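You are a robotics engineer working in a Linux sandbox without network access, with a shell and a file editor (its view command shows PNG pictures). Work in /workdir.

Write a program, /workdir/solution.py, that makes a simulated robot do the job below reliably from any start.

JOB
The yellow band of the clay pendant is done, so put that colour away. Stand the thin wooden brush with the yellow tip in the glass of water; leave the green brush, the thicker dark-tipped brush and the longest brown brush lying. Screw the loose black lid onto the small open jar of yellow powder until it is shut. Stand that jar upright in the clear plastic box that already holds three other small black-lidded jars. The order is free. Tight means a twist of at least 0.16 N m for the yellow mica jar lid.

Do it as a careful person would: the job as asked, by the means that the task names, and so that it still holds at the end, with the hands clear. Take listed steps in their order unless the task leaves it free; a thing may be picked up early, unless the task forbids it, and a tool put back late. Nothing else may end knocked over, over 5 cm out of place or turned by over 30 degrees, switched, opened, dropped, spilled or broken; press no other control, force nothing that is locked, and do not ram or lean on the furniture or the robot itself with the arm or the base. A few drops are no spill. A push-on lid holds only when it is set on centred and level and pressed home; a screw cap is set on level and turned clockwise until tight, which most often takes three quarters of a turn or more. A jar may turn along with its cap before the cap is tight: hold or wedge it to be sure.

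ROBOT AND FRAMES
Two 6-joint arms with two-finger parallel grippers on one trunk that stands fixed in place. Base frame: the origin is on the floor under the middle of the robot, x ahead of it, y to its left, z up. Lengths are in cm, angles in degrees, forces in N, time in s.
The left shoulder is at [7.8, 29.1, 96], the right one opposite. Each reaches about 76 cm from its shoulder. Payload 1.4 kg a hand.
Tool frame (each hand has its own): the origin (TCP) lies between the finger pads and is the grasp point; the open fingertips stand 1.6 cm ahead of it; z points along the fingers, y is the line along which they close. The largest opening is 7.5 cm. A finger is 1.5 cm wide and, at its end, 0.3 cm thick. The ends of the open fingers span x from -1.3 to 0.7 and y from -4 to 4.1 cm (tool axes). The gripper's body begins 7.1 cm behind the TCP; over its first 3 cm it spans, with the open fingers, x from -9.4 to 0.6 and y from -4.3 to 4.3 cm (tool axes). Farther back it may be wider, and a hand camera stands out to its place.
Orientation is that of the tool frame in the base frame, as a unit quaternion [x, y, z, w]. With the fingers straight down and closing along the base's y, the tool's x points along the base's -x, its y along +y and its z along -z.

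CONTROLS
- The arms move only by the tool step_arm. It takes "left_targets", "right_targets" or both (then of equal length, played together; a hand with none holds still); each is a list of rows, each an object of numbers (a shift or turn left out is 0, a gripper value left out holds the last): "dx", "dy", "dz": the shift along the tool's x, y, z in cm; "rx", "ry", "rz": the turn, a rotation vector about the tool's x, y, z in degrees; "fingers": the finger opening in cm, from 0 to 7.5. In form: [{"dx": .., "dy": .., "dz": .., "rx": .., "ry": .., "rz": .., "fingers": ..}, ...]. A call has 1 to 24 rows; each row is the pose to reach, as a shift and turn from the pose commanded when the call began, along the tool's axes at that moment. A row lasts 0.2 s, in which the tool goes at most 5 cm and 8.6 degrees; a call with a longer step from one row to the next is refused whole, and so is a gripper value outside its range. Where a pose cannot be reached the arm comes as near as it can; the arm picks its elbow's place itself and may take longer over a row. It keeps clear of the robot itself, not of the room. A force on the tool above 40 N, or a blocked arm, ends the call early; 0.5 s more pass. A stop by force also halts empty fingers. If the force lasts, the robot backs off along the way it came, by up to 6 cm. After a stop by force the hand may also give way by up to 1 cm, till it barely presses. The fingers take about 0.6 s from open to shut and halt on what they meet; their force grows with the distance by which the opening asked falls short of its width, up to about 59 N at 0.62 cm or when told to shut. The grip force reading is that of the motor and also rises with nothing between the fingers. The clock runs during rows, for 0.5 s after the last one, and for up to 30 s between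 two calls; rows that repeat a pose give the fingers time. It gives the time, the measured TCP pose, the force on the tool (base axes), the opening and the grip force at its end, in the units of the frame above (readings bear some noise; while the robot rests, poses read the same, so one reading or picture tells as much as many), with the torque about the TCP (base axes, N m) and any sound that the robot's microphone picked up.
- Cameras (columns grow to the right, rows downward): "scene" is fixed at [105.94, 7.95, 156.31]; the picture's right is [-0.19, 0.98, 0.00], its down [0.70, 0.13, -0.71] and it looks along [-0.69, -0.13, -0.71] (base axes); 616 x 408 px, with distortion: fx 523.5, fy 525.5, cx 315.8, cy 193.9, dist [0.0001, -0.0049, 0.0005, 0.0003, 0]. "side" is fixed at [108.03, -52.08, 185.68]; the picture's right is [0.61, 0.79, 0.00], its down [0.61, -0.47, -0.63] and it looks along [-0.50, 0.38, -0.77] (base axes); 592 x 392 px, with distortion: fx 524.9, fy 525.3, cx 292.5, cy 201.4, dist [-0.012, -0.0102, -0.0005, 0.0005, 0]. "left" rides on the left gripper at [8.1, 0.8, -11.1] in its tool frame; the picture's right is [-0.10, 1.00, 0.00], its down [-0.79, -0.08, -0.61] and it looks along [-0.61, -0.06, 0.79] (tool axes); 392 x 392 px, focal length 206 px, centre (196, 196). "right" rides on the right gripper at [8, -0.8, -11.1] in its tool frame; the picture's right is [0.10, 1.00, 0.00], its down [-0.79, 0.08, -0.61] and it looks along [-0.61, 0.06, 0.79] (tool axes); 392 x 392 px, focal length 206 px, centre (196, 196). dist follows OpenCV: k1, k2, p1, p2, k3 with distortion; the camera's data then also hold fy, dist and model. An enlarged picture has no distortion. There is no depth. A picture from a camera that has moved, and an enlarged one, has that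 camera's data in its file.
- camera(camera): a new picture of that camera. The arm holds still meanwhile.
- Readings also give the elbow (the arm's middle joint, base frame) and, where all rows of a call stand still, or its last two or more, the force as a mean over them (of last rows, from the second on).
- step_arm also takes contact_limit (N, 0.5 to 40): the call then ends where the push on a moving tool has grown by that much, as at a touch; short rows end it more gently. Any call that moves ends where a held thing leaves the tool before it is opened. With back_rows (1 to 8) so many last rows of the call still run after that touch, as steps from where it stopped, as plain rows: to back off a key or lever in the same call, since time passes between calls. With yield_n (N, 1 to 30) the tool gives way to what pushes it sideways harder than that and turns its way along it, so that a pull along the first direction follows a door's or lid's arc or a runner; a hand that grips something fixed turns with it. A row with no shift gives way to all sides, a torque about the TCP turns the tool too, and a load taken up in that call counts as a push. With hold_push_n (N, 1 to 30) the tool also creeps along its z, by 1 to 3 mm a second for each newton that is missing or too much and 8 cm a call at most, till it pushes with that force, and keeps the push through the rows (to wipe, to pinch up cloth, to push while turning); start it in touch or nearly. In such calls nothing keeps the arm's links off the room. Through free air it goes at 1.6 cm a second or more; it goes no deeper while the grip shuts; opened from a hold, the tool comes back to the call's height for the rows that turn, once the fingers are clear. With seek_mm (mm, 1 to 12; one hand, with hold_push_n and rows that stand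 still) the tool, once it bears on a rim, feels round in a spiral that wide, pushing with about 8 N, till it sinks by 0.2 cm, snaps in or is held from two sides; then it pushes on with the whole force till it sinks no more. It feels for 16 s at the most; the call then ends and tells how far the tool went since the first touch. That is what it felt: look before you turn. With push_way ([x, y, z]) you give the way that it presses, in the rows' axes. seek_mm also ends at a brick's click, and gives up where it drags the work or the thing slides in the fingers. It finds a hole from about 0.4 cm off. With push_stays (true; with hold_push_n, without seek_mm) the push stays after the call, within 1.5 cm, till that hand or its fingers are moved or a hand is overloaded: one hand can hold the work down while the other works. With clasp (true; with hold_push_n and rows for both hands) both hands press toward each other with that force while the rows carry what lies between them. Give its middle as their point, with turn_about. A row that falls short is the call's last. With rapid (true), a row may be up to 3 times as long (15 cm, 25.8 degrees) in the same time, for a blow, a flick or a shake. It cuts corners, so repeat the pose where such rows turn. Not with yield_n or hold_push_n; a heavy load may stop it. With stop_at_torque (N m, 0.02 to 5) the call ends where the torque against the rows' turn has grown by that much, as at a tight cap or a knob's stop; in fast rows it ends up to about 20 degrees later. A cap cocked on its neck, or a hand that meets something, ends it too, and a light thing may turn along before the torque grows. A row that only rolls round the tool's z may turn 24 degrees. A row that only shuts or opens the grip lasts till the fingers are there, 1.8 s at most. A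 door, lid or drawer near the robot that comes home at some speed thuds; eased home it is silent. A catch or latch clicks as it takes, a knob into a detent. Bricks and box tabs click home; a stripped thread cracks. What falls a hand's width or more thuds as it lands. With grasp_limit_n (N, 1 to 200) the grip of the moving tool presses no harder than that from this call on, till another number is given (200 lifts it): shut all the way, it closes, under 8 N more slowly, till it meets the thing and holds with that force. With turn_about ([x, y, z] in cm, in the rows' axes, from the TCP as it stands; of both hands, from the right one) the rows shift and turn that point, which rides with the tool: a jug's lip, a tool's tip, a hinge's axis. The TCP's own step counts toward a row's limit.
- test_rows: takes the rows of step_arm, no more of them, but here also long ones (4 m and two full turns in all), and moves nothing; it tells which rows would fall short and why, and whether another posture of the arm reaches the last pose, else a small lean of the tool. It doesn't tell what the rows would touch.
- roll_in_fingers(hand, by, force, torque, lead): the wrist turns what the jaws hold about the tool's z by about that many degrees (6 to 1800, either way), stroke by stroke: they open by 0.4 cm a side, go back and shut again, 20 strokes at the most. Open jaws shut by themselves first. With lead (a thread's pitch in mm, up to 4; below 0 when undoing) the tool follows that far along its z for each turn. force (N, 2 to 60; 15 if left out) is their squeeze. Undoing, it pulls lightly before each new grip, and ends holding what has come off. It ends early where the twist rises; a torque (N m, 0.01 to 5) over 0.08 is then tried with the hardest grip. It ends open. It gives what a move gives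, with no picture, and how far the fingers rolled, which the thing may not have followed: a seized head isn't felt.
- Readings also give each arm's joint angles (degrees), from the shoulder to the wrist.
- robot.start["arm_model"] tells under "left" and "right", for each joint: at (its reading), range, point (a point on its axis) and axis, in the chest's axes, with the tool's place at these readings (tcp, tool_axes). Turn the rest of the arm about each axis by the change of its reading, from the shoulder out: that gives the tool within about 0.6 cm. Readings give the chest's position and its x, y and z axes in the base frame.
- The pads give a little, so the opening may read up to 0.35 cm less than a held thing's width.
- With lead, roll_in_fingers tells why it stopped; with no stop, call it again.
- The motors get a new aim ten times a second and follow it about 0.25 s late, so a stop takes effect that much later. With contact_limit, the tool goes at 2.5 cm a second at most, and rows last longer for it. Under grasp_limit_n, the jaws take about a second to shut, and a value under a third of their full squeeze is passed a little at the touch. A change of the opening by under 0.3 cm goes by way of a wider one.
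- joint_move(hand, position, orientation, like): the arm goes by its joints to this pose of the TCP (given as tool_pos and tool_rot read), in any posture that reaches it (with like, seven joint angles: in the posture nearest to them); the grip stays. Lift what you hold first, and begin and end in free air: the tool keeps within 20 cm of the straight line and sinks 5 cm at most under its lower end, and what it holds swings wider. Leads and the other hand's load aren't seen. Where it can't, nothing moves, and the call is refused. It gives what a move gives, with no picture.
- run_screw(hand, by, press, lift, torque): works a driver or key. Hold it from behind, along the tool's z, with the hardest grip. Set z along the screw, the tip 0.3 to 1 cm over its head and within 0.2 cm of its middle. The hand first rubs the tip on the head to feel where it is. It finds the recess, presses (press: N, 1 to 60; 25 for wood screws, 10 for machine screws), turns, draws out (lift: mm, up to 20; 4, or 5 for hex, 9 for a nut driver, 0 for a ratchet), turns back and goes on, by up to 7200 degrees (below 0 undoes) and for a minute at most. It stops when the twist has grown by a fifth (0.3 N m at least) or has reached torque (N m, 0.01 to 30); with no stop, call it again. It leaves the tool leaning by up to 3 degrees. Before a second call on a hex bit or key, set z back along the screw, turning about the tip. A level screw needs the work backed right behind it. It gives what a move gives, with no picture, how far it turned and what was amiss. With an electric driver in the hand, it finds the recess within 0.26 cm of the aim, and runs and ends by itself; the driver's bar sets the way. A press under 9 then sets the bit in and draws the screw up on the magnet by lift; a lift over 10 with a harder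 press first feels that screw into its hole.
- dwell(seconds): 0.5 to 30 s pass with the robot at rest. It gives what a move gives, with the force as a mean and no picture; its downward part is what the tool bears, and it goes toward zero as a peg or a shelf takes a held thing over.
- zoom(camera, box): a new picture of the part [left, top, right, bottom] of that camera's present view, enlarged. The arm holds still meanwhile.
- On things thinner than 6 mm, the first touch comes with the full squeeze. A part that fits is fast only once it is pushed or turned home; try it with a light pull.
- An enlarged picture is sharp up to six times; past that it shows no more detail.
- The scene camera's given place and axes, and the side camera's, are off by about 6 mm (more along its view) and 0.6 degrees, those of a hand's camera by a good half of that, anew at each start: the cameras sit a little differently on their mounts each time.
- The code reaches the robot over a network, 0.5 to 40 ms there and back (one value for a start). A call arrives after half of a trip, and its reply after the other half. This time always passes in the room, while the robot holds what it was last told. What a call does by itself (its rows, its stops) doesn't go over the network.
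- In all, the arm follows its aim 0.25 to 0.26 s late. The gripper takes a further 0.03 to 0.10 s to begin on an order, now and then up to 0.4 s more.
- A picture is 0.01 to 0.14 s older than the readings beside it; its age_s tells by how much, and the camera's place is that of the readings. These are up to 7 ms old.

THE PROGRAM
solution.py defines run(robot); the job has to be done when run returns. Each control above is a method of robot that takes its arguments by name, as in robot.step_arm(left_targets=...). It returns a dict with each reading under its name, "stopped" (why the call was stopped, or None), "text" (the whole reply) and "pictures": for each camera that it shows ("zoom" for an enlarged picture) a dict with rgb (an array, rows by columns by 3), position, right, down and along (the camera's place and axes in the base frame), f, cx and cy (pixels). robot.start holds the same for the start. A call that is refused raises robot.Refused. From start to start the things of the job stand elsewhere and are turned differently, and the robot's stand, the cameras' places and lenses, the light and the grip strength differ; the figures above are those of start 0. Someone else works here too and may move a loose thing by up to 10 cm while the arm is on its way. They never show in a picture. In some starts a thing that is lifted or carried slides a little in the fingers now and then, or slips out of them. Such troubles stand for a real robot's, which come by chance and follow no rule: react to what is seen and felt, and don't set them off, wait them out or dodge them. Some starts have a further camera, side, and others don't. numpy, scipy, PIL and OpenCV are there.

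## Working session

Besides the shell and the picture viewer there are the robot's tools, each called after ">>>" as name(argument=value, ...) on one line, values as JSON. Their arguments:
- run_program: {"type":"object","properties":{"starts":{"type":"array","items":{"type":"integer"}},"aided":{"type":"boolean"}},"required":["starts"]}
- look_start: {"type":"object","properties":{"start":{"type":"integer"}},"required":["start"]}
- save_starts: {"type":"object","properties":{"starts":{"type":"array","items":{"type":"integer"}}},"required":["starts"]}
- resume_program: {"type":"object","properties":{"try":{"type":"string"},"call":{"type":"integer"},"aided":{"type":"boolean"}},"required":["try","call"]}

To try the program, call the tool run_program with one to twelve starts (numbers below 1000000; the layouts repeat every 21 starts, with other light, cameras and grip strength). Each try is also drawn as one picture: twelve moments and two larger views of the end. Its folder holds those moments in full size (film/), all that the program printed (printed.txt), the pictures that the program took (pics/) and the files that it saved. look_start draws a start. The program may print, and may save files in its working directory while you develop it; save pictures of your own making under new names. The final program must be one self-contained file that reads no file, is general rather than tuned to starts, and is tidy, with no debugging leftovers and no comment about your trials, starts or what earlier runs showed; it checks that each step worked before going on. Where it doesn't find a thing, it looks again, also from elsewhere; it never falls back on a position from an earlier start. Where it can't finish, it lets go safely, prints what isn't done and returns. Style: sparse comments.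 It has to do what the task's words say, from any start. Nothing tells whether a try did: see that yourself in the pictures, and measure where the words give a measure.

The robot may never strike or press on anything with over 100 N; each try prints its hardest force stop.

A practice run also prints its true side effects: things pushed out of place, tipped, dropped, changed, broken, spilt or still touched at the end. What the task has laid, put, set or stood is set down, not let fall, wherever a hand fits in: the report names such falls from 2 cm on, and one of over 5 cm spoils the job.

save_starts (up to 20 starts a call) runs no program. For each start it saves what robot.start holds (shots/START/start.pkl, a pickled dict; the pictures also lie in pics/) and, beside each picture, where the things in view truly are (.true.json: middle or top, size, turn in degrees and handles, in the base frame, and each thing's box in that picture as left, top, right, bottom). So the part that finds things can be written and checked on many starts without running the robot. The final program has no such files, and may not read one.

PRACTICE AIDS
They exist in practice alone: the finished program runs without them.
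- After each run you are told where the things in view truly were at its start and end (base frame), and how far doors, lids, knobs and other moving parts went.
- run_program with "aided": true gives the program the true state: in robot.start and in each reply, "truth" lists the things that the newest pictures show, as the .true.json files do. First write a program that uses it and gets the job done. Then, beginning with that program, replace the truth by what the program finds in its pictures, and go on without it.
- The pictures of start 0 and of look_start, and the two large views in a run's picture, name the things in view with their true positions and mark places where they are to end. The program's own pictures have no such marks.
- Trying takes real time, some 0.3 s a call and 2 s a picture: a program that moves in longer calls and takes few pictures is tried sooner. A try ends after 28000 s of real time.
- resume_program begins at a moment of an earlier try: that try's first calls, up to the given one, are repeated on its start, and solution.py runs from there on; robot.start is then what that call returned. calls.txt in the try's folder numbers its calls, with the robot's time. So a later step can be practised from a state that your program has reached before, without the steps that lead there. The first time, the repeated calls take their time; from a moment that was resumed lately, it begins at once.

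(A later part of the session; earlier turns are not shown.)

View /workdir/runs/019_start0/film.png

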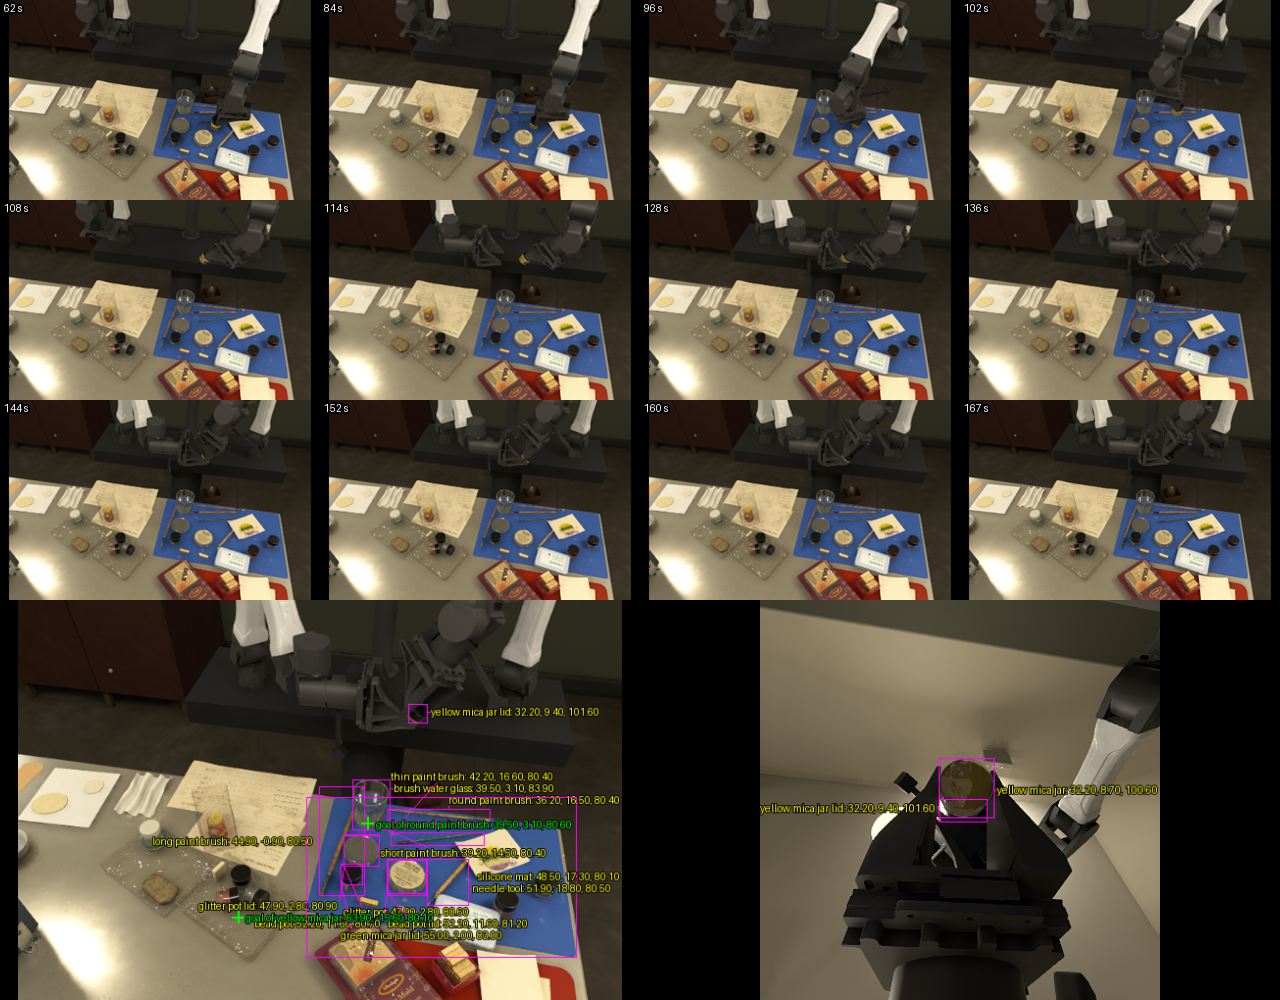

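```bash
cd /workdir && ls && wc -l src/* *.py
```

```text
an3.py
an4.py
an5.py
an6.py
an7.py
an8.py
an9.py
base.py
build.py
cal.py
devwrap.py
e1.py
e2.py
e3.py
exp1.py
exp2.py
exp3.py
exp4.py
mont.py
off.py
pics
rc.py
runs
sfm.py
shots
solution.py
src
start0
t_cal.py
tmp
    67 src/p1_base.py
   251 src/p2_arm.py
   299 src/p3_view.py
    61 src/p4_find.py
    11 an3.py
    11 an4.py
    36 an5.py
    22 an6.py
    23 an7.py
    18 an8.py
    26 an9.py
   103 base.py
     7 build.py
   146 cal.py
    48 devwrap.py
    38 e1.py
    66 e2.py
    37 e3.py
    10 exp1.py
    17 exp2.py
    14 exp3.py
    16 exp4.py
    15 mont.py
    43 off.py
    10 rc.py
    89 sfm.py
   836 solution.py
    25 t_cal.py
  2345 total
```

```bash
cd /workdir && cat src/p1_base.py src/p2_arm.py
```

```text
"""Put the yellow colour away: lid onto the jar, jar into the clear box, brush into the water glass.

Lengths are in cm, angles in degrees, all places in the base frame.
"""
import itertools

import cv2
import numpy as np
from scipy.spatial.transform import Rotation

UP = np.array([0.0, 0.0, 1.0])
WORKTOP = 80.0                      # nominal; the survey measures it
AREA = (22.0, 78.0, -46.0, 46.0)    # part of the worktop that is searched: x from, to, y from, to
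THREAD_PITCH = 0.33


class Trouble(Exception):
    """A step did not work."""


def turn(vector):
    return Rotation.from_rotvec(vector, degrees=True).as_matrix()


def turn_of(matrix):
    return Rotation.from_matrix(matrix).as_rotvec(degrees=True)


def orthonormal(matrix):
    u, _, v = np.linalg.svd(matrix)
    return u @ v


def unit(v):
    return v / np.linalg.norm(v, axis=-1, keepdims=True)


def heading(angle):
    a = np.radians(angle)
    return np.stack([np.cos(a), np.sin(a), 0 * a], -1)


def bearing(v):
    return float(np.degrees(np.arctan2(v[1], v[0])))


def wrap(angle):
    return (angle + 180) % 360 - 180


def at_height(p, z):
    return np.array([p[0], p[1], z], float)


def apart(a, b):
    return float(np.hypot(a[0] - b[0], a[1] - b[1]))


def attitude(yaw, tilt=0.0):
    """Fingers down, then swung forward by tilt; forward is the side away from the hand's camera."""
    return turn([0, 0, yaw]) @ turn([0, -tilt, 0]) @ np.diag([-1.0, 1.0, -1.0])


def skew(v):
    return np.cross(np.eye(3), v[..., None, :])


# ---------------------------------------------------------------- arms

class Chain:
    """Kinematics of one arm, as its motors read it and as it truly stands."""

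    JOINTS = [0, 1, 3, 4, 5, 6]
    HOME = np.array([0.0, 20, 85, 75, 90, 0])
    # spread of: six joint zeros, wrist sag (2), mounting place, camera place, camera turn
    SPREAD = np.array([0.7, 0.15, 0.15, 4, 3, 3] + [0.15] * 2 + [0.2] * 3 + [0.06] * 3 + [0.3] * 3)

    def __init__(self, start, side):
        model, chest = start["arm_model"][side], np.array(start["chest position"])
        self.zero = np.array(model["at"])[self.JOINTS]
        self.limits = np.array(model["range"])[self.JOINTS]
        self.points = np.array(model["point"])[self.JOINTS] + chest
        self.axes = unit(np.array(model["axis"])[self.JOINTS])
        self.tcp = np.array(model["tcp"]) + chest
        self.tool = orthonormal(np.array(model["tool_axes"]).T)
        self.set_errors(np.zeros(len(self.SPREAD)))

    def read(self, q):
        """Tool place, axes, Jacobian (per degree) and joint points for these joint angles."""
        R, t, axes, points = np.eye(3), np.zeros(3), [], []
        for axis, point, angle in zip(self.axes, self.points, np.radians(q - self.zero)):
            axes.append(R @ axis)
            points.append(R @ point + t)
            M = cv2.Rodrigues(axis * angle)[0]
            t, R = R @ (point - M @ point) + t, R @ M
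        p, axes, points = R @ self.tcp + t, np.array(axes), np.array(points)
        return p, R @ self.tool, np.vstack([np.radians(np.cross(axes, p - points)).T, axes.T]), points

    def _bent(self, q):
        p, _, J, points = self.read(q)
        weight = np.cross(0.62 * points[5] + 0.38 * p - points[3:5], -0.11 * UP)
        sag = (weight * J[3:, 3:5].T).sum(1) * (self.errors[6:8] + [0.4, 0.25])
        return q + self.errors[:6] + np.r_[0, 0, 0, sag, 0]

    def set_errors(self, errors):
        self.errors = errors
        self.shift = self.read(self.HOME)[0] - self.read(self._bent(self.HOME))[0] + errors[8:11] - 0.15 * UP

    def true(self, q):
        p, R, J, points = self.read(self._bent(q))
        return p + self.shift, R, J, points + self.shift

    def solve(self, p, R, q, model=None):
        """Joint angles for a pose, and their least distance from a limit (negative: out of reach)."""
        q, weight = q.astype(float), np.array([1, 1, 1, 0.4, 0.4, 0.4])
        for _ in range(30):
            here, axes, J, _ = (model or self.true)(q)
            miss = np.r_[p - here, np.degrees(cv2.Rodrigues(R @ axes.T)[0][:, 0])] * weight
            if np.abs(miss).max() < 0.003:
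                return q, self.margin(q)
            J = J * weight[:, None]
            step = np.linalg.solve(J.T @ J + 1e-4 * np.eye(6), J.T @ miss)
            q = q + step * min(1, 25 / np.abs(step).max())
        return q, -90.0

    def margin(self, q):
        both = np.array([q, q + self.errors[:6]])
        return float(min((both - self.limits[:, 0]).min(), (self.limits[:, 1] - both).min()))

    def posture(self, p, R):
        """Like solve, from a guess with the elbow up."""
        inward = np.sign(self.axes[0][2])
        azimuth = bearing(p - self.points[0])
        roll = wrap(bearing(np.cross(R[:, 1], UP)) - azimuth)
        return self.solve(p, R, np.array([inward * azimuth, 35, 75, 60, 90, -inward * roll]))


def eased(length, speed):
    """Fractions of a way that is gone in steps of speed at the most, ever smaller toward its end."""
    steps = [0.04, 0.08, 0.14, 0.24]
    while sum(steps) < length:
        steps.append(min(1.7 * steps[-1], speed))
    return np.cumsum(steps[::-1]) / sum(steps)


class Arm:
    """Moves one hand in true poses, making up for the joints' friction."""

    LAG = np.array([0.18, 0.78, 0.28, 0.25, 0.24, 0.3])
    SAG = np.array([0.0, 0.03, -0.15, 0.12, 0.0, 0.0])

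    def __init__(self, robot, side):
        self.robot, self.side = robot, side
        self.chain = Chain(robot.start, side)
        self.take(robot.start)
        self.aim = self.q + self.SAG
        picture = robot.start["pictures"][side]
        p, R = self.chain.read(self.q)[:2]
        self.eye = R.T @ (np.array(picture["position"]) - p)
        self.eye_axes = R.T @ camera_axes(picture)

    def take(self, reply):
        side = self.side
        rough = np.array(reply[side + "_joint angles"], float)[Chain.JOINTS]
        p, R, J, _ = self.chain.read(rough)
        weight = np.array([5, 5, 5, 0.3, 0.3, 0.3])
        miss = np.r_[reply[side + "_tool_pos"] - p, turn_of(Rotation.from_quat(reply[side + "_tool_rot"]).as_matrix() @ R.T)]
        J = J * weight[:, None]
        self.q = rough + np.linalg.solve(J.T @ J + 0.2 * np.eye(6), J.T @ (miss * weight))
        self.gap = reply[side + "_finger_gap"]
        self.force = np.array(reply.get(side + "_mean force", reply[side + "_force"]), float)
        self.torque = np.array(reply[side + "_wrist_torque"], float)
        self.stopped = reply["stopped"]

    @property
    def p(self):
        return self.chain.true(self.q)[0]

    @property
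    def R(self):
        return self.chain.true(self.q)[1]

    def _rows_between(self, a, b):
        (p0, R0), (p1, R1) = self.chain.read(a)[:2], self.chain.read(b)[:2]
        return int(max(np.linalg.norm(p1 - p0) / 4.2, np.linalg.norm(turn_of(R0.T @ R1)) / 8.0)) + 1

    def command(self, aims, fingers=None, **options):
        """Play joint aims as rows; returns whether they ran to their end."""
        aims = [q for a, b in zip([self.aim] + aims, aims) for q in np.linspace(a, b, self._rows_between(a, b) + 1)[1:]]
        for first in range(0, len(aims), 24):
            p0, R0 = self.chain.read(self.aim)[:2]
            rows = []
            for q in aims[first:first + 24]:
                p, R = self.chain.read(q)[:2]
                values = np.r_[R0.T @ (p - p0), turn_of(R0.T @ R)]
                rows.append(dict(zip(("dx", "dy", "dz", "rx", "ry", "rz"), map(float, values))))
                if fingers is not None:
                    rows[-1]["fingers"] = float(fingers)
            self.take(self.robot.step_arm(**{self.side + "_targets": rows}, **options))
            lag = np.clip(q - self.q - self.SAG, -self.LAG - 0.3, self.LAG + 0.3)
            self.aim = self.q + self.SAG + (0 if self.stopped or "hold_push_n" in options else lag)
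            if self.stopped:
                return False
        return True

    def follow(self, postures, fingers=None, **options):
        """Run through postures, each joint's aim leading it by its friction lag."""
        lag, last, aims = self.aim - self.q - self.SAG, self.q, []
        wanted = 0 * lag
        for k, q in enumerate(postures):
            ahead = postures[min(k + 3, len(postures) - 1)] - last
            wanted = np.where(np.abs(ahead) > 0.06, np.sign(ahead) * self.LAG, wanted)
            lag = lag + np.clip(wanted - lag, -0.7 * self.LAG, 0.7 * self.LAG)
            aims.append(q + lag + self.SAG)
            last = q
        return self.command(aims, fingers, **options)

    def trim(self, p, R, within):
        """Correct the hand's place; the shoulder, which sticks most, is spared where that tilts the hand little."""
        weight = np.array([1, 1, 1, 0.1, 0.1, 0.1])
        for _ in range(8):
            here, axes, J, _ = self.chain.true(self.q)
            miss = np.r_[p - here, turn_of(R @ axes.T)]
            if np.linalg.norm(miss[:3]) < within and np.linalg.norm(miss[3:]) < 1.5:
                return
            step = np.linalg.lstsq(J * weight[:, None] * [1, 0, 1, 1, 1, 1], miss * weight, rcond=None)[0]
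            if np.linalg.norm((miss - J @ step)[3:]) > 1.0:
                step = np.linalg.solve(J.T @ J + 1e-4 * np.eye(6), J.T @ miss)
            if not self.follow([self.q + s * step for s in (0.3, 0.6, 0.8, 0.9)]):
                raise Trouble(f"the {self.side} hand was stopped: {self.stopped}")

    def line(self, p, R, speed):
        """Postures along the straight way to a pose, slowing at its end; speed is in cm a row."""
        p0, R0 = self.p, self.R
        swing = turn_of(R0.T @ R)
        postures, q = [], self.q
        for s in eased(max(np.linalg.norm(p - p0), np.linalg.norm(swing) * max(speed / 6.5, 0.25)), speed):
            q, margin = self.chain.solve(p0 + s * (p - p0), R0 @ turn(s * swing), q)
            if margin < min(0.5, self.chain.margin(self.q) - 0.5):
                raise Trouble(f"the {self.side} hand cannot reach {np.round(p, 1)}")
            postures.append(q)
        return postures

    def move(self, p, R=None, fingers=None, speed=2.0, within=None):
        """Go straight to a pose; with within (cm), correct until the hand is that near."""
        R = self.R if R is None else R
        if not self.follow(self.line(p, R, speed), fingers):
            raise Trouble(f"the {self.side} hand was stopped: {self.stopped}")
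        if within:
            self.trim(p, R, within)

    def swing(self, p, R, fingers=None):
        """Go to a pose in free air by turning the joints evenly."""
        goal, margin = self.chain.posture(p, R)
        if margin < 0.5:
            raise Trouble(f"the {self.side} hand cannot reach {np.round(p, 1)}")
        poses = [self.chain.read(q)[:2] for q in np.linspace(self.q, goal, 13)]
        steps = [max(np.linalg.norm(b[0] - a[0]) / 3.2, np.linalg.norm(turn_of(a[1].T @ b[1])) / 6.5)
                 for a, b in zip(poses, poses[1:])]
        postures = np.linspace(self.q, goal, int(np.ceil(12 * max(steps))) + 1)[1:]
        if len(postures) and not self.follow(list(postures), fingers):
            raise Trouble(f"the {self.side} hand was stopped: {self.stopped}")

    def screw(self, p, R, point, angle, step=7.0, **options):
        """Turn the hand clockwise from the pose p, R about its z through point; returns the angle that it went."""
        axis, postures, q = -R[:, 2], [], self.q
        for a in np.linspace(0, angle, int(np.ceil(abs(angle) / step)) + 1)[1:]:
            M = turn(-a * axis)
            q, margin = self.chain.solve(point + M @ (p - point) - a / 360 * THREAD_PITCH * axis, M @ R, q)
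            if margin < 1:
                break
            postures.append(q)
        if postures:
            self.follow(postures, **options)
        went = np.degrees(np.arctan2(np.cross(self.R[:, 1], R[:, 1]) @ axis, self.R[:, 1] @ R[:, 1]))
        return angle / 2 + wrap(went - angle / 2)

    def leaning(self, p, R):
        """R, leant away from the shoulder no more than it takes to reach p."""
        axis = unit(np.cross(p - self.chain.points[0], UP))
        for tilt in range(0, 62, 2):
            if self.chain.posture(p, turn(tilt * axis) @ R)[1] > 2.5:
                return turn(tilt * axis) @ R
        raise Trouble(f"the {self.side} hand cannot reach {np.round(p, 1)}")

    def grip(self, fingers, force=None):
        options = {} if force is None else {"grasp_limit_n": force}
        self.command([self.aim] * 2, fingers, **options)

    def rest(self, seconds=0.5):
        self.take(self.robot.dwell(seconds=seconds))

    def mount(self, view):
        """Give a picture of this hand the camera's true place."""
        p, R = self.chain.true(view.q)[:2]
        view.C = p + R @ (self.eye + self.chain.errors[11:14])
        view.R = R @ turn(self.chain.errors[14:17]) @ self.eye_axes
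        view.tool = p, R

    def look(self, box=None):
        if box is None:
            picture = self.robot.camera(camera=self.side)["pictures"][self.side]
        else:
            picture = self.robot.zoom(camera=self.side, box=[int(b) for b in box])["pictures"]["zoom"]
        view = View(picture)
        view.q, view.arm = self.q, self
        self.mount(view)
        view.hide_gripper(self.gap)
        return view

    def look_at(self, point, radius):
        """An enlarged picture of a ball of that radius."""
        view = View(self.robot.start["pictures"][self.side])
        view.q = self.q
        self.mount(view)
        return self.look(view.box_around(point, radius))
```

```bash
cd /workdir && cat src/p3_view.py src/p4_find.py
```

```text
# ---------------------------------------------------------------- pictures

def camera_axes(picture):
    return orthonormal(np.array([picture["right"], picture["down"], picture["along"]], float).T)


class View:
    """A picture with its pinhole camera; mask marks the pixels that show the room."""

    def __init__(self, picture):
        self.rgb = np.asarray(picture["rgb"], np.uint8)
        self.C, self.R = np.array(picture["position"], float), camera_axes(picture)
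        self.f, self.c = float(picture["f"]), np.array([picture["cx"], picture["cy"]]) - 0.5
        self.mask = np.full(self.rgb.shape[:2], 255, np.uint8)
        self.arm = None

    def pixel(self, points):
        x = (np.asarray(points, float) - self.C) @ self.R
        return x[..., :2] / np.maximum(x[..., 2:], 1e-2) * self.f + self.c

    def ray(self, pixels):
        n = (np.asarray(pixels, float) - self.c) / self.f
        return np.concatenate([n, np.ones_like(n[..., :1])], -1) @ self.R.T

    def on_level(self, pixels, z):
        ray = self.ray(pixels)
        return self.C + ray * ((z - self.C[2]) / ray[..., 2])[..., None]

    def scale(self, point):
        """Pixels to the cm at a point."""
        return self.f / max((point - self.C) @ self.R[:, 2], 1.0)

    def sample(self, image, pixels):
        flat = np.clip(pixels, -9, 3e4).astype(np.float32).reshape(-1, pixels.shape[-2], 2)
        values = cv2.remap(image, flat[..., 0], flat[..., 1], cv2.INTER_LINEAR)
        return values.reshape(pixels.shape[:-1] + image.shape[2:])

    def shows(self, pixels):
        return self.sample(self.mask, pixels) > 250

    def box_around(self, point, radius):
        size = np.array(self.rgb.shape[1::-1], float)
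        reach = np.ptp(self.pixel(point + radius * np.vstack([np.eye(3), -np.eye(3)])), axis=0)
        span = size * np.clip((reach / size).max(), 1 / 6, 1)
        corner = np.clip(self.pixel(point) - span / 2, 0, size - span)
        return [int(v) for v in np.r_[corner, corner + span]]

    def hide(self, points):
        outline = cv2.convexHull(np.clip(self.pixel(points), -9000, 9000).astype(np.int32))
        cv2.fillConvexPoly(self.mask, outline, 0)

    def hide_gripper(self, gap):
        p, R = self.tool
        finger = np.array([(0.8, -0.12, 1.72), (0.8, 0.5, 1.72), (-0.2, -0.12, 1.72), (0.9, 2.9, -6), (0.9, -0.12, -6),
                           (-9, -0.12, -6), (-9, 2.9, -6)]) + [0, gap / 2, 0]
        body = np.array(list(itertools.product((-10, 0.6), (-7, 7), (-5.5, -12))))
        for part in (finger, finger * [1, -1, 1], body):
            self.hide(part @ R.T + p)

    def top(self, z, grid):
        """The picture laid onto the level z, and where it is valid."""
        onto = np.array([[0, 1 / grid.res, grid.x], [1 / grid.res, 0, grid.y], [0, 0, z]]) - np.outer(self.C, UP)
        H = np.array([[self.f, 0, self.c[0]], [0, self.f, self.c[1]], [0, 0, 1]]) @ self.R.T @ onto
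        size = grid.shape[::-1]
        rgb = cv2.warpPerspective(self.rgb, H, size, flags=cv2.INTER_CUBIC | cv2.WARP_INVERSE_MAP,
                                  borderMode=cv2.BORDER_REPLICATE)
        valid = cv2.warpPerspective(self.mask, H, size, flags=cv2.INTER_NEAREST | cv2.WARP_INVERSE_MAP) > 0
        depth = H[2, 0] * np.arange(size[0]) + H[2, 1] * np.arange(size[1])[:, None] + H[2, 2]
        return rgb, valid & (depth > 1) & (self.f ** 2 * (self.C[2] - z) > 12 * depth ** 3)


class Grid:
    """A raster over the worktop: rows run along x, columns along y, res cells to the cm."""

    def __init__(self, res, area=AREA):
        self.res, self.x, self.y = res, area[0], area[2]
        self.shape = int((area[1] - area[0]) * res) + 1, int((area[3] - area[2]) * res) + 1

    @classmethod
    def around(cls, p, radius, res):
        return cls(res, (p[0] - radius, p[0] + radius, p[1] - radius, p[1] + radius))

    def place(self, row, column, z):
        row, column = np.broadcast_arrays(row, column)
        return np.stack([self.x + row / self.res, self.y + column / self.res, np.full(row.shape, float(z))], -1)

    def places(self, z):
        return self.place(np.arange(self.shape[0])[:, None], np.arange(self.shape[1]), z)

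    def sample(self, image, points):
        cells = ((points[..., :2] - [self.x, self.y]) * self.res).astype(np.float32).reshape(-1, points.shape[-2], 2)
        values = cv2.remap(image, cells[..., 1], cells[..., 0], cv2.INTER_LINEAR)
        return values.reshape(points.shape[:-1] + image.shape[2:])


class Overhead:
    """The fixed scene camera; its enlarged pictures are joined into one sharp view."""

    def __init__(self, robot):
        self.robot = robot
        given = View(robot.start["pictures"]["scene"])
        self.C, self.R = given.C, given.R

    def look(self, area=AREA, detail=18.0, height=8.0):
        whole = self.robot.camera(camera="scene")["pictures"]["scene"]
        view = View(whole)
        view.C, view.R = self.C, self.R
        size = np.array(view.rgb.shape[1::-1])
        spots = np.concatenate([Grid(1, area).places(z).reshape(-1, 3) for z in (WORKTOP, WORKTOP + height)])
        zoom = np.clip(detail / view.scale(spots.mean(0)), 1.5, 6)
        spots = np.clip(view.pixel(spots), 0, size - 1)
        tile = (size / zoom).astype(int)
        first = np.minimum(spots.min(0), size - tile)
        last = np.maximum(spots.max(0) - tile, first)
        counts = np.ceil((last - first) / (tile - 5)).astype(int) + 1
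        tiles = []
        for corner in itertools.product(*(np.linspace(a, b, n).astype(int) for a, b, n in zip(first, last, counts))):
            if ((spots >= corner) & (spots <= corner + tile)).all(1).any():
                box = [int(v) for v in np.r_[corner, corner + tile]]
                tiles.append(View(self.robot.zoom(camera="scene", box=box)["pictures"]["zoom"]))
        self._join(view, tiles, whole.get("fy", whole["f"]))
        return view

    def look_at(self, p, radius, detail=24.0, height=5.0):
        return self.look((p[0] - radius, p[0] + radius, p[1] - radius, p[1] + radius), detail, height)

    @staticmethod
    def _join(view, tiles, fy):
        f = tiles[0].f
        c = np.max([t.c * f / t.f for t in tiles], 0)
        size = tuple(int(v) for v in c + np.max([(t.rgb.shape[1::-1] - t.c) * f / t.f for t in tiles], 0))

        def lay(image, focal, centre, **options):
            k = f / np.asarray(focal)
            return cv2.warpAffine(image, np.c_[np.diag(k), c - k * centre], size, **options).astype(np.float32)

        whole = lay(view.rgb, (view.f, fy), view.c).max(2)
        total, weight = np.zeros(size[::-1] + (3,), np.float32), np.zeros(size[::-1], np.float32)
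        for t in tiles:
            rgb = lay(t.rgb, (t.f, t.f), t.c, flags=cv2.INTER_CUBIC, borderMode=cv2.BORDER_REPLICATE)
            inner = cv2.distanceTransform(np.pad(t.mask[1:-1, 1:-1], 1), cv2.DIST_C, 3)
            inner, bright = lay(inner, (t.f, t.f), t.c) ** 3, rgb.max(2)
            both = (inner > 1) & (bright > 20) & (bright < 240) & (whole < 240)
            gain = np.median(whole[both] / bright[both]) if both.any() else 1.0
            total += rgb * (gain * inner)[..., None]
            weight += inner
        view.rgb = np.clip(total / np.maximum(weight, 1e-6)[..., None], 0, 255).astype(np.uint8)
        view.mask, view.f, view.c = np.uint8(weight > 0) * 255, f, c


# ---------------------------------------------------------------- calibration

def place_camera(arm, views):
    """Measure where the hand's camera sits, from its open fingertips, which stay dark in all these views."""
    view, (p, R) = views[0], views[0].tool
    bright = np.sort([v.rgb.max(2) for v in views], 0)[-2].astype(np.float32)
    across, along = np.meshgrid(np.arange(-1.3, 1.3, 0.01), np.arange(-2, 1.6, 0.01))
    apex, spread, slopes = np.array([0.63, 0.0, 1.48]), arm.gap + 0.34, []
    for side in (-1, 1):
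        plane = apex + np.stack([0.8 * along, side * spread / 2 + across, 0.6 * along], -1)
        patch = view.sample(bright, view.pixel(plane @ R.T + p))
        dark = patch < (np.percentile(patch[:60], 15) + np.median(patch[240:])) / 2
        labels = cv2.connectedComponents(np.uint8(dark))[1]
        finger = labels == np.bincount(labels[:30][dark[:30]]).argmax()
        end = np.flatnonzero(finger.sum(1) > 8).max()
        rows = slice(max(end - 15, 0), end + 1)
        ray = np.array([plane[end, 0, 0], plane[rows, :, 1][finger[rows]].mean(), plane[end, 0, 2]]) - R.T @ (view.C - p)
        slopes.append(ray / ray[2])
    eye = apex - np.mean(slopes, 0) * spread / (slopes[1][1] - slopes[0][1])
    if np.linalg.norm(eye - arm.eye) > 1.8 or abs(slopes[1][0] - slopes[0][0]) > 0.012:
        return False
    arm.eye = eye
    return True


def features(view):
    grid = Grid(12)
    rgb, valid = view.top(WORKTOP + 0.7, grid)
    valid = cv2.erode(np.uint8(valid), np.ones((9, 9), np.uint8))
    x, y, w, h = cv2.boundingRect(valid)
    if min(w, h) < 30:
        return None
    sift = cv2.SIFT_create(nfeatures=2500, contrastThreshold=0.012, edgeThreshold=12, enable_precise_upscale=True)
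    keys, looks = sift.detectAndCompute(cv2.cvtColor(rgb[y:y + h, x:x + w], cv2.COLOR_RGB2GRAY), valid[y:y + h, x:x + w])
    if len(keys) < 10:
        return None
    cells = np.array([k.pt for k in keys]) + [x, y]
    places = grid.place(cells[:, 1], cells[:, 0], WORKTOP + 0.7)
    return {"place": places, "ray": (view.pixel(places) - view.c) / view.f,
            "look": np.sqrt(looks / np.maximum(looks.sum(1, keepdims=True), 1)),
            "angle": np.array([k.angle for k in keys]), "size": np.array([k.size for k in keys])}


def matches(a, b, reach):
    likeness = a["look"] @ b["look"].T
    for axis in (0, 1):
        likeness[np.abs(a["place"][:, axis, None] - b["place"][:, axis]) > reach] = 0
    i, j = np.arange(len(likeness)), likeness.argmax(1)
    best, mutual = likeness[i, j], likeness.argmax(0)[j] == i
    likeness[i, j] = 0
    good = (mutual & (1 - best < 0.6 * (1 - np.maximum(likeness.max(1), 0.7)))
            & (np.abs(wrap(a["angle"] - b["angle"][j])) < 25) & (np.abs(np.log(a["size"] / b["size"][j])) < 0.45))
    i, j = i[good], j[good]
    if len(i) >= 8:
        agree = cv2.findHomography(a["place"][i, :2], b["place"][j, :2], cv2.RANSAC, 2.0)[1]
        if agree is not None and agree.sum() >= 7:
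            return zip(i[agree[:, 0] > 0], j[agree[:, 0] > 0])
    return []


def landmarks(views, reach):
    """Spots seen in several views: their rough places, and per sighting the view, the spot and the ray."""
    found, parent = [features(v) for v in views], {}

    def root(node):
        while parent.setdefault(node, node) != node:
            node = parent[node]
        return node

    for a, b in itertools.combinations([k for k, f in enumerate(found) if f], 2):
        for i, j in matches(found[a], found[b], reach):
            parent[root((a, i))] = root((b, j))
    tracks, places, sightings = {}, [], []
    for node in list(parent):
        tracks.setdefault(root(node), []).append(node)
    for track in tracks.values():
        seen = {v for v, _ in track}
        if len(seen) == len(track) and (len(track) > 2 or 0 in seen):
            sightings += [(v, len(places), *found[v]["ray"][i]) for v, i in track]
            places.append(np.mean([found[v]["place"][i] for v, i in track], 0))
    if len(places) < 40:
        raise Trouble("the cameras see too little in common")
    sightings = np.array(sightings)
    return np.array(places), sightings[:, 0].astype(int), sightings[:, 1].astype(int), sightings[:, 2:]


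def calibrate(views, arms, given, reach):
    """Bundle adjustment of the arms' errors and the scene camera (views[0], nominally at given).

    Returns the places of the landmarks that the scene camera confirms, and each view's count of good sightings.
    """
    X, of_view, of_spot, rays = landmarks(views, reach)
    n, m = len(views), len(Chain.SPREAD)
    own = m * len(arms)
    spread = np.r_[np.tile(Chain.SPREAD, len(arms)), [0.45] * 6, ([0.07] * 3 + [0.15] * 3) * (n - 1)]
    state = np.r_[np.concatenate([arm.chain.errors for arm in arms]), np.zeros(6 * n)]
    state[own:own + 6] = np.r_[views[0].C - given.C, turn_of(views[0].R @ given.R.T)]

    def cameras(state):
        for k, arm in enumerate(arms):
            arm.chain.set_errors(state[k * m:(k + 1) * m].copy())
        views[0].C, views[0].R = given.C, given.R
        for view in views[1:]:
            view.arm.mount(view)
        extra = state[own:].reshape(n, 6)
        return np.array([v.C for v in views]) + extra[:, :3], turn(extra[:, 3:]) @ np.array([v.R for v in views])

    C, R = cameras(state)
    D = np.c_[np.zeros((6 * n, own)), np.eye(6 * n)]
    for k in range(own):
        C1, R1 = cameras(state + 0.1 * (np.arange(len(state)) == k))
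        D[:, k] = np.c_[C1 - C, turn_of(R1 @ R.transpose(0, 2, 1))].ravel() / 0.1
    for step in range(24):
        C, R = cameras(state)
        sight = X[of_spot] - C[of_view]
        x = np.einsum("nji,nj->ni", R[of_view], sight)
        gain = np.linalg.norm(sight, axis=1)[:, None] / 0.04
        miss = (x[:, :2] / x[:, 2:] - rays) * gain
        J = np.concatenate([np.broadcast_to(np.eye(2), (len(x), 2, 2)), -x[:, :2, None] / x[:, 2:, None]], 2)
        J_spot = (J * (gain / x[:, 2:])[..., None]) @ R[of_view].transpose(0, 2, 1)
        J_view = np.concatenate([-J_spot, np.radians(J_spot @ skew(sight))], 2)
        slack = max(1.0, 4 * reach * 0.75 ** step)
        weight = (1 / (slack + (miss ** 2).sum(1) / slack) ** 2)[:, None, None]
        W_view, W_spot = weight * J_view.transpose(0, 2, 1), weight * J_spot.transpose(0, 2, 1)
        H, g = np.zeros((n, n, 6, 6)), np.zeros((n, 6))
        V, h = np.tile(1e-3 * np.eye(3), (len(X), 1, 1)), np.zeros((len(X), 3))
        np.add.at(H, (of_view, of_view), W_view @ J_view)
        np.add.at(g, of_view, (W_view @ miss[..., None])[..., 0])
        np.add.at(V, of_spot, W_spot @ J_spot)
        np.add.at(h, of_spot, (W_spot @ miss[..., None])[..., 0])
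        rise = X[:, 2] - np.median(X[:, 2])
        V[:, 2, 2] += 0.02 / (1 + rise ** 2)
        h[:, 2] += 0.02 * rise / (1 + rise ** 2)
        B = np.zeros((len(X), n, 6, 3))
        B[of_spot, of_view] = W_view @ J_spot
        B, V = B.reshape(len(X), 6 * n, 3), np.linalg.inv(V)
        BV, B = (M.transpose(1, 0, 2).reshape(6 * n, -1) for M in (B @ V, B))
        H = H.transpose(0, 2, 1, 3).reshape(6 * n, 6 * n) - BV @ B.T
        change = -np.linalg.solve(D.T @ H @ D + np.diag(spread ** -2.0), D.T @ (g.ravel() - BV @ h.ravel()) + state / spread ** 2)
        state = state + change
        X = X - (V @ (h + (B.T @ D @ change).reshape(-1, 3))[..., None])[..., 0]
    for view, place, axes in zip(views, *cameras(state)):
        view.C, view.R = place, axes
    good = (miss ** 2).sum(1) < 6
    support = np.bincount(of_spot[good], minlength=len(X))
    confirmed = [s for s in of_spot[good & (of_view == 0)] if support[s] > 1]
    return X[confirmed], np.bincount(of_view[good], minlength=n)


# ---------------------------------------------------------------- outlines

def tones(view):
    """The picture on a scale on which dark and bright edges count alike."""
    if not hasattr(view, "tones"):
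        view.tones = cv2.GaussianBlur(np.log(view.rgb.astype(np.float32) + 12), (0, 0), 0.7)
    return view.tones


def contrast(view, points, tangents, shifts, width):
    """How strong an edge the picture has along a curve, for each of the curve's shifts; and the part in view."""
    here = view.pixel(points)
    along = unit(view.pixel(points + 0.01 * tangents) - here)
    across = along[:, ::-1] * [1, -1] * max(width * view.scale(points.mean(0)), 0.9)
    pixels = view.pixel(points + shifts[:, None])
    step = np.linalg.norm(view.sample(tones(view), pixels + across) - view.sample(tones(view), pixels - across), axis=-1)
    seen = view.shows(pixels)
    return (seen * step / (step + 0.5)).sum(1), seen.sum(1)


def ring(centre, radius, count=60, axes=np.eye(3)):
    angles = np.arange(count) * 360 / count
    return centre + radius * heading(angles) @ axes.T, heading(angles + 90) @ axes.T


def cylinder(view, top, radius, height, axes=np.eye(3), lid=True):
    """The edges that a view has of a cylinder: the upper rim (if lid), the near lower rim and both sides."""
    points, tangents = ring(top, radius, 60, axes)
    facing = ((points - top) * (view.C - points)).sum(1) > 0
    drop = -height * axes[:, 2]
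    sides = points[facing != np.roll(facing, 1)]
    sides = np.concatenate([sides + s * drop for s in np.linspace(0.1, 0.9, 5)])
    return (np.concatenate([points[:60 * lid], points[facing] + drop, sides]),
            np.concatenate([tangents[:60 * lid], tangents[facing], np.tile(drop, (len(sides), 1))]))


def fit(view, edges, place, reach, depth=0.5):
    """Move place, by reach across the view and depth along it, until edges(place) lie best on the picture's edges."""
    along = unit(place - view.C)
    across = unit(np.cross(along, view.R[:, 1]))
    ways = np.array([across, np.cross(along, across), along])
    for step in (0.08, 0.025):
        steps = [np.arange(-int(r / s), int(r / s) + 1) * s for r, s in ((reach, step), (reach, step), (depth, 2.5 * step))]
        shifts = np.stack(np.meshgrid(*steps), -1).reshape(-1, 3) @ ways
        total, count = contrast(view, *edges(view, place), shifts, 0.7 * step + 0.02)
        score = total / np.maximum(count, 0.7 * count.max() + 1)
        place, reach, depth = place + shifts[score.argmax()], 0.11, min(depth, 0.26)
    return place, float(score.max())


LID_RADIUS, LID_HEIGHT = 1.77, 1.45
JAR_RADIUS, JAR_HEIGHT, NECK_RADIUS = 1.73, 3.3, 1.56


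def lid_edges(view, top, axes=np.eye(3)):
    return cylinder(view, top, LID_RADIUS, LID_HEIGHT, axes)


def jar_edges(view, top):
    parts = [ring(top, NECK_RADIUS), ring(top, 1.4), cylinder(view, top - 1.4 * UP, JAR_RADIUS, JAR_HEIGHT - 1.55, lid=False)]
    return [np.concatenate(p) for p in zip(*parts)]
```

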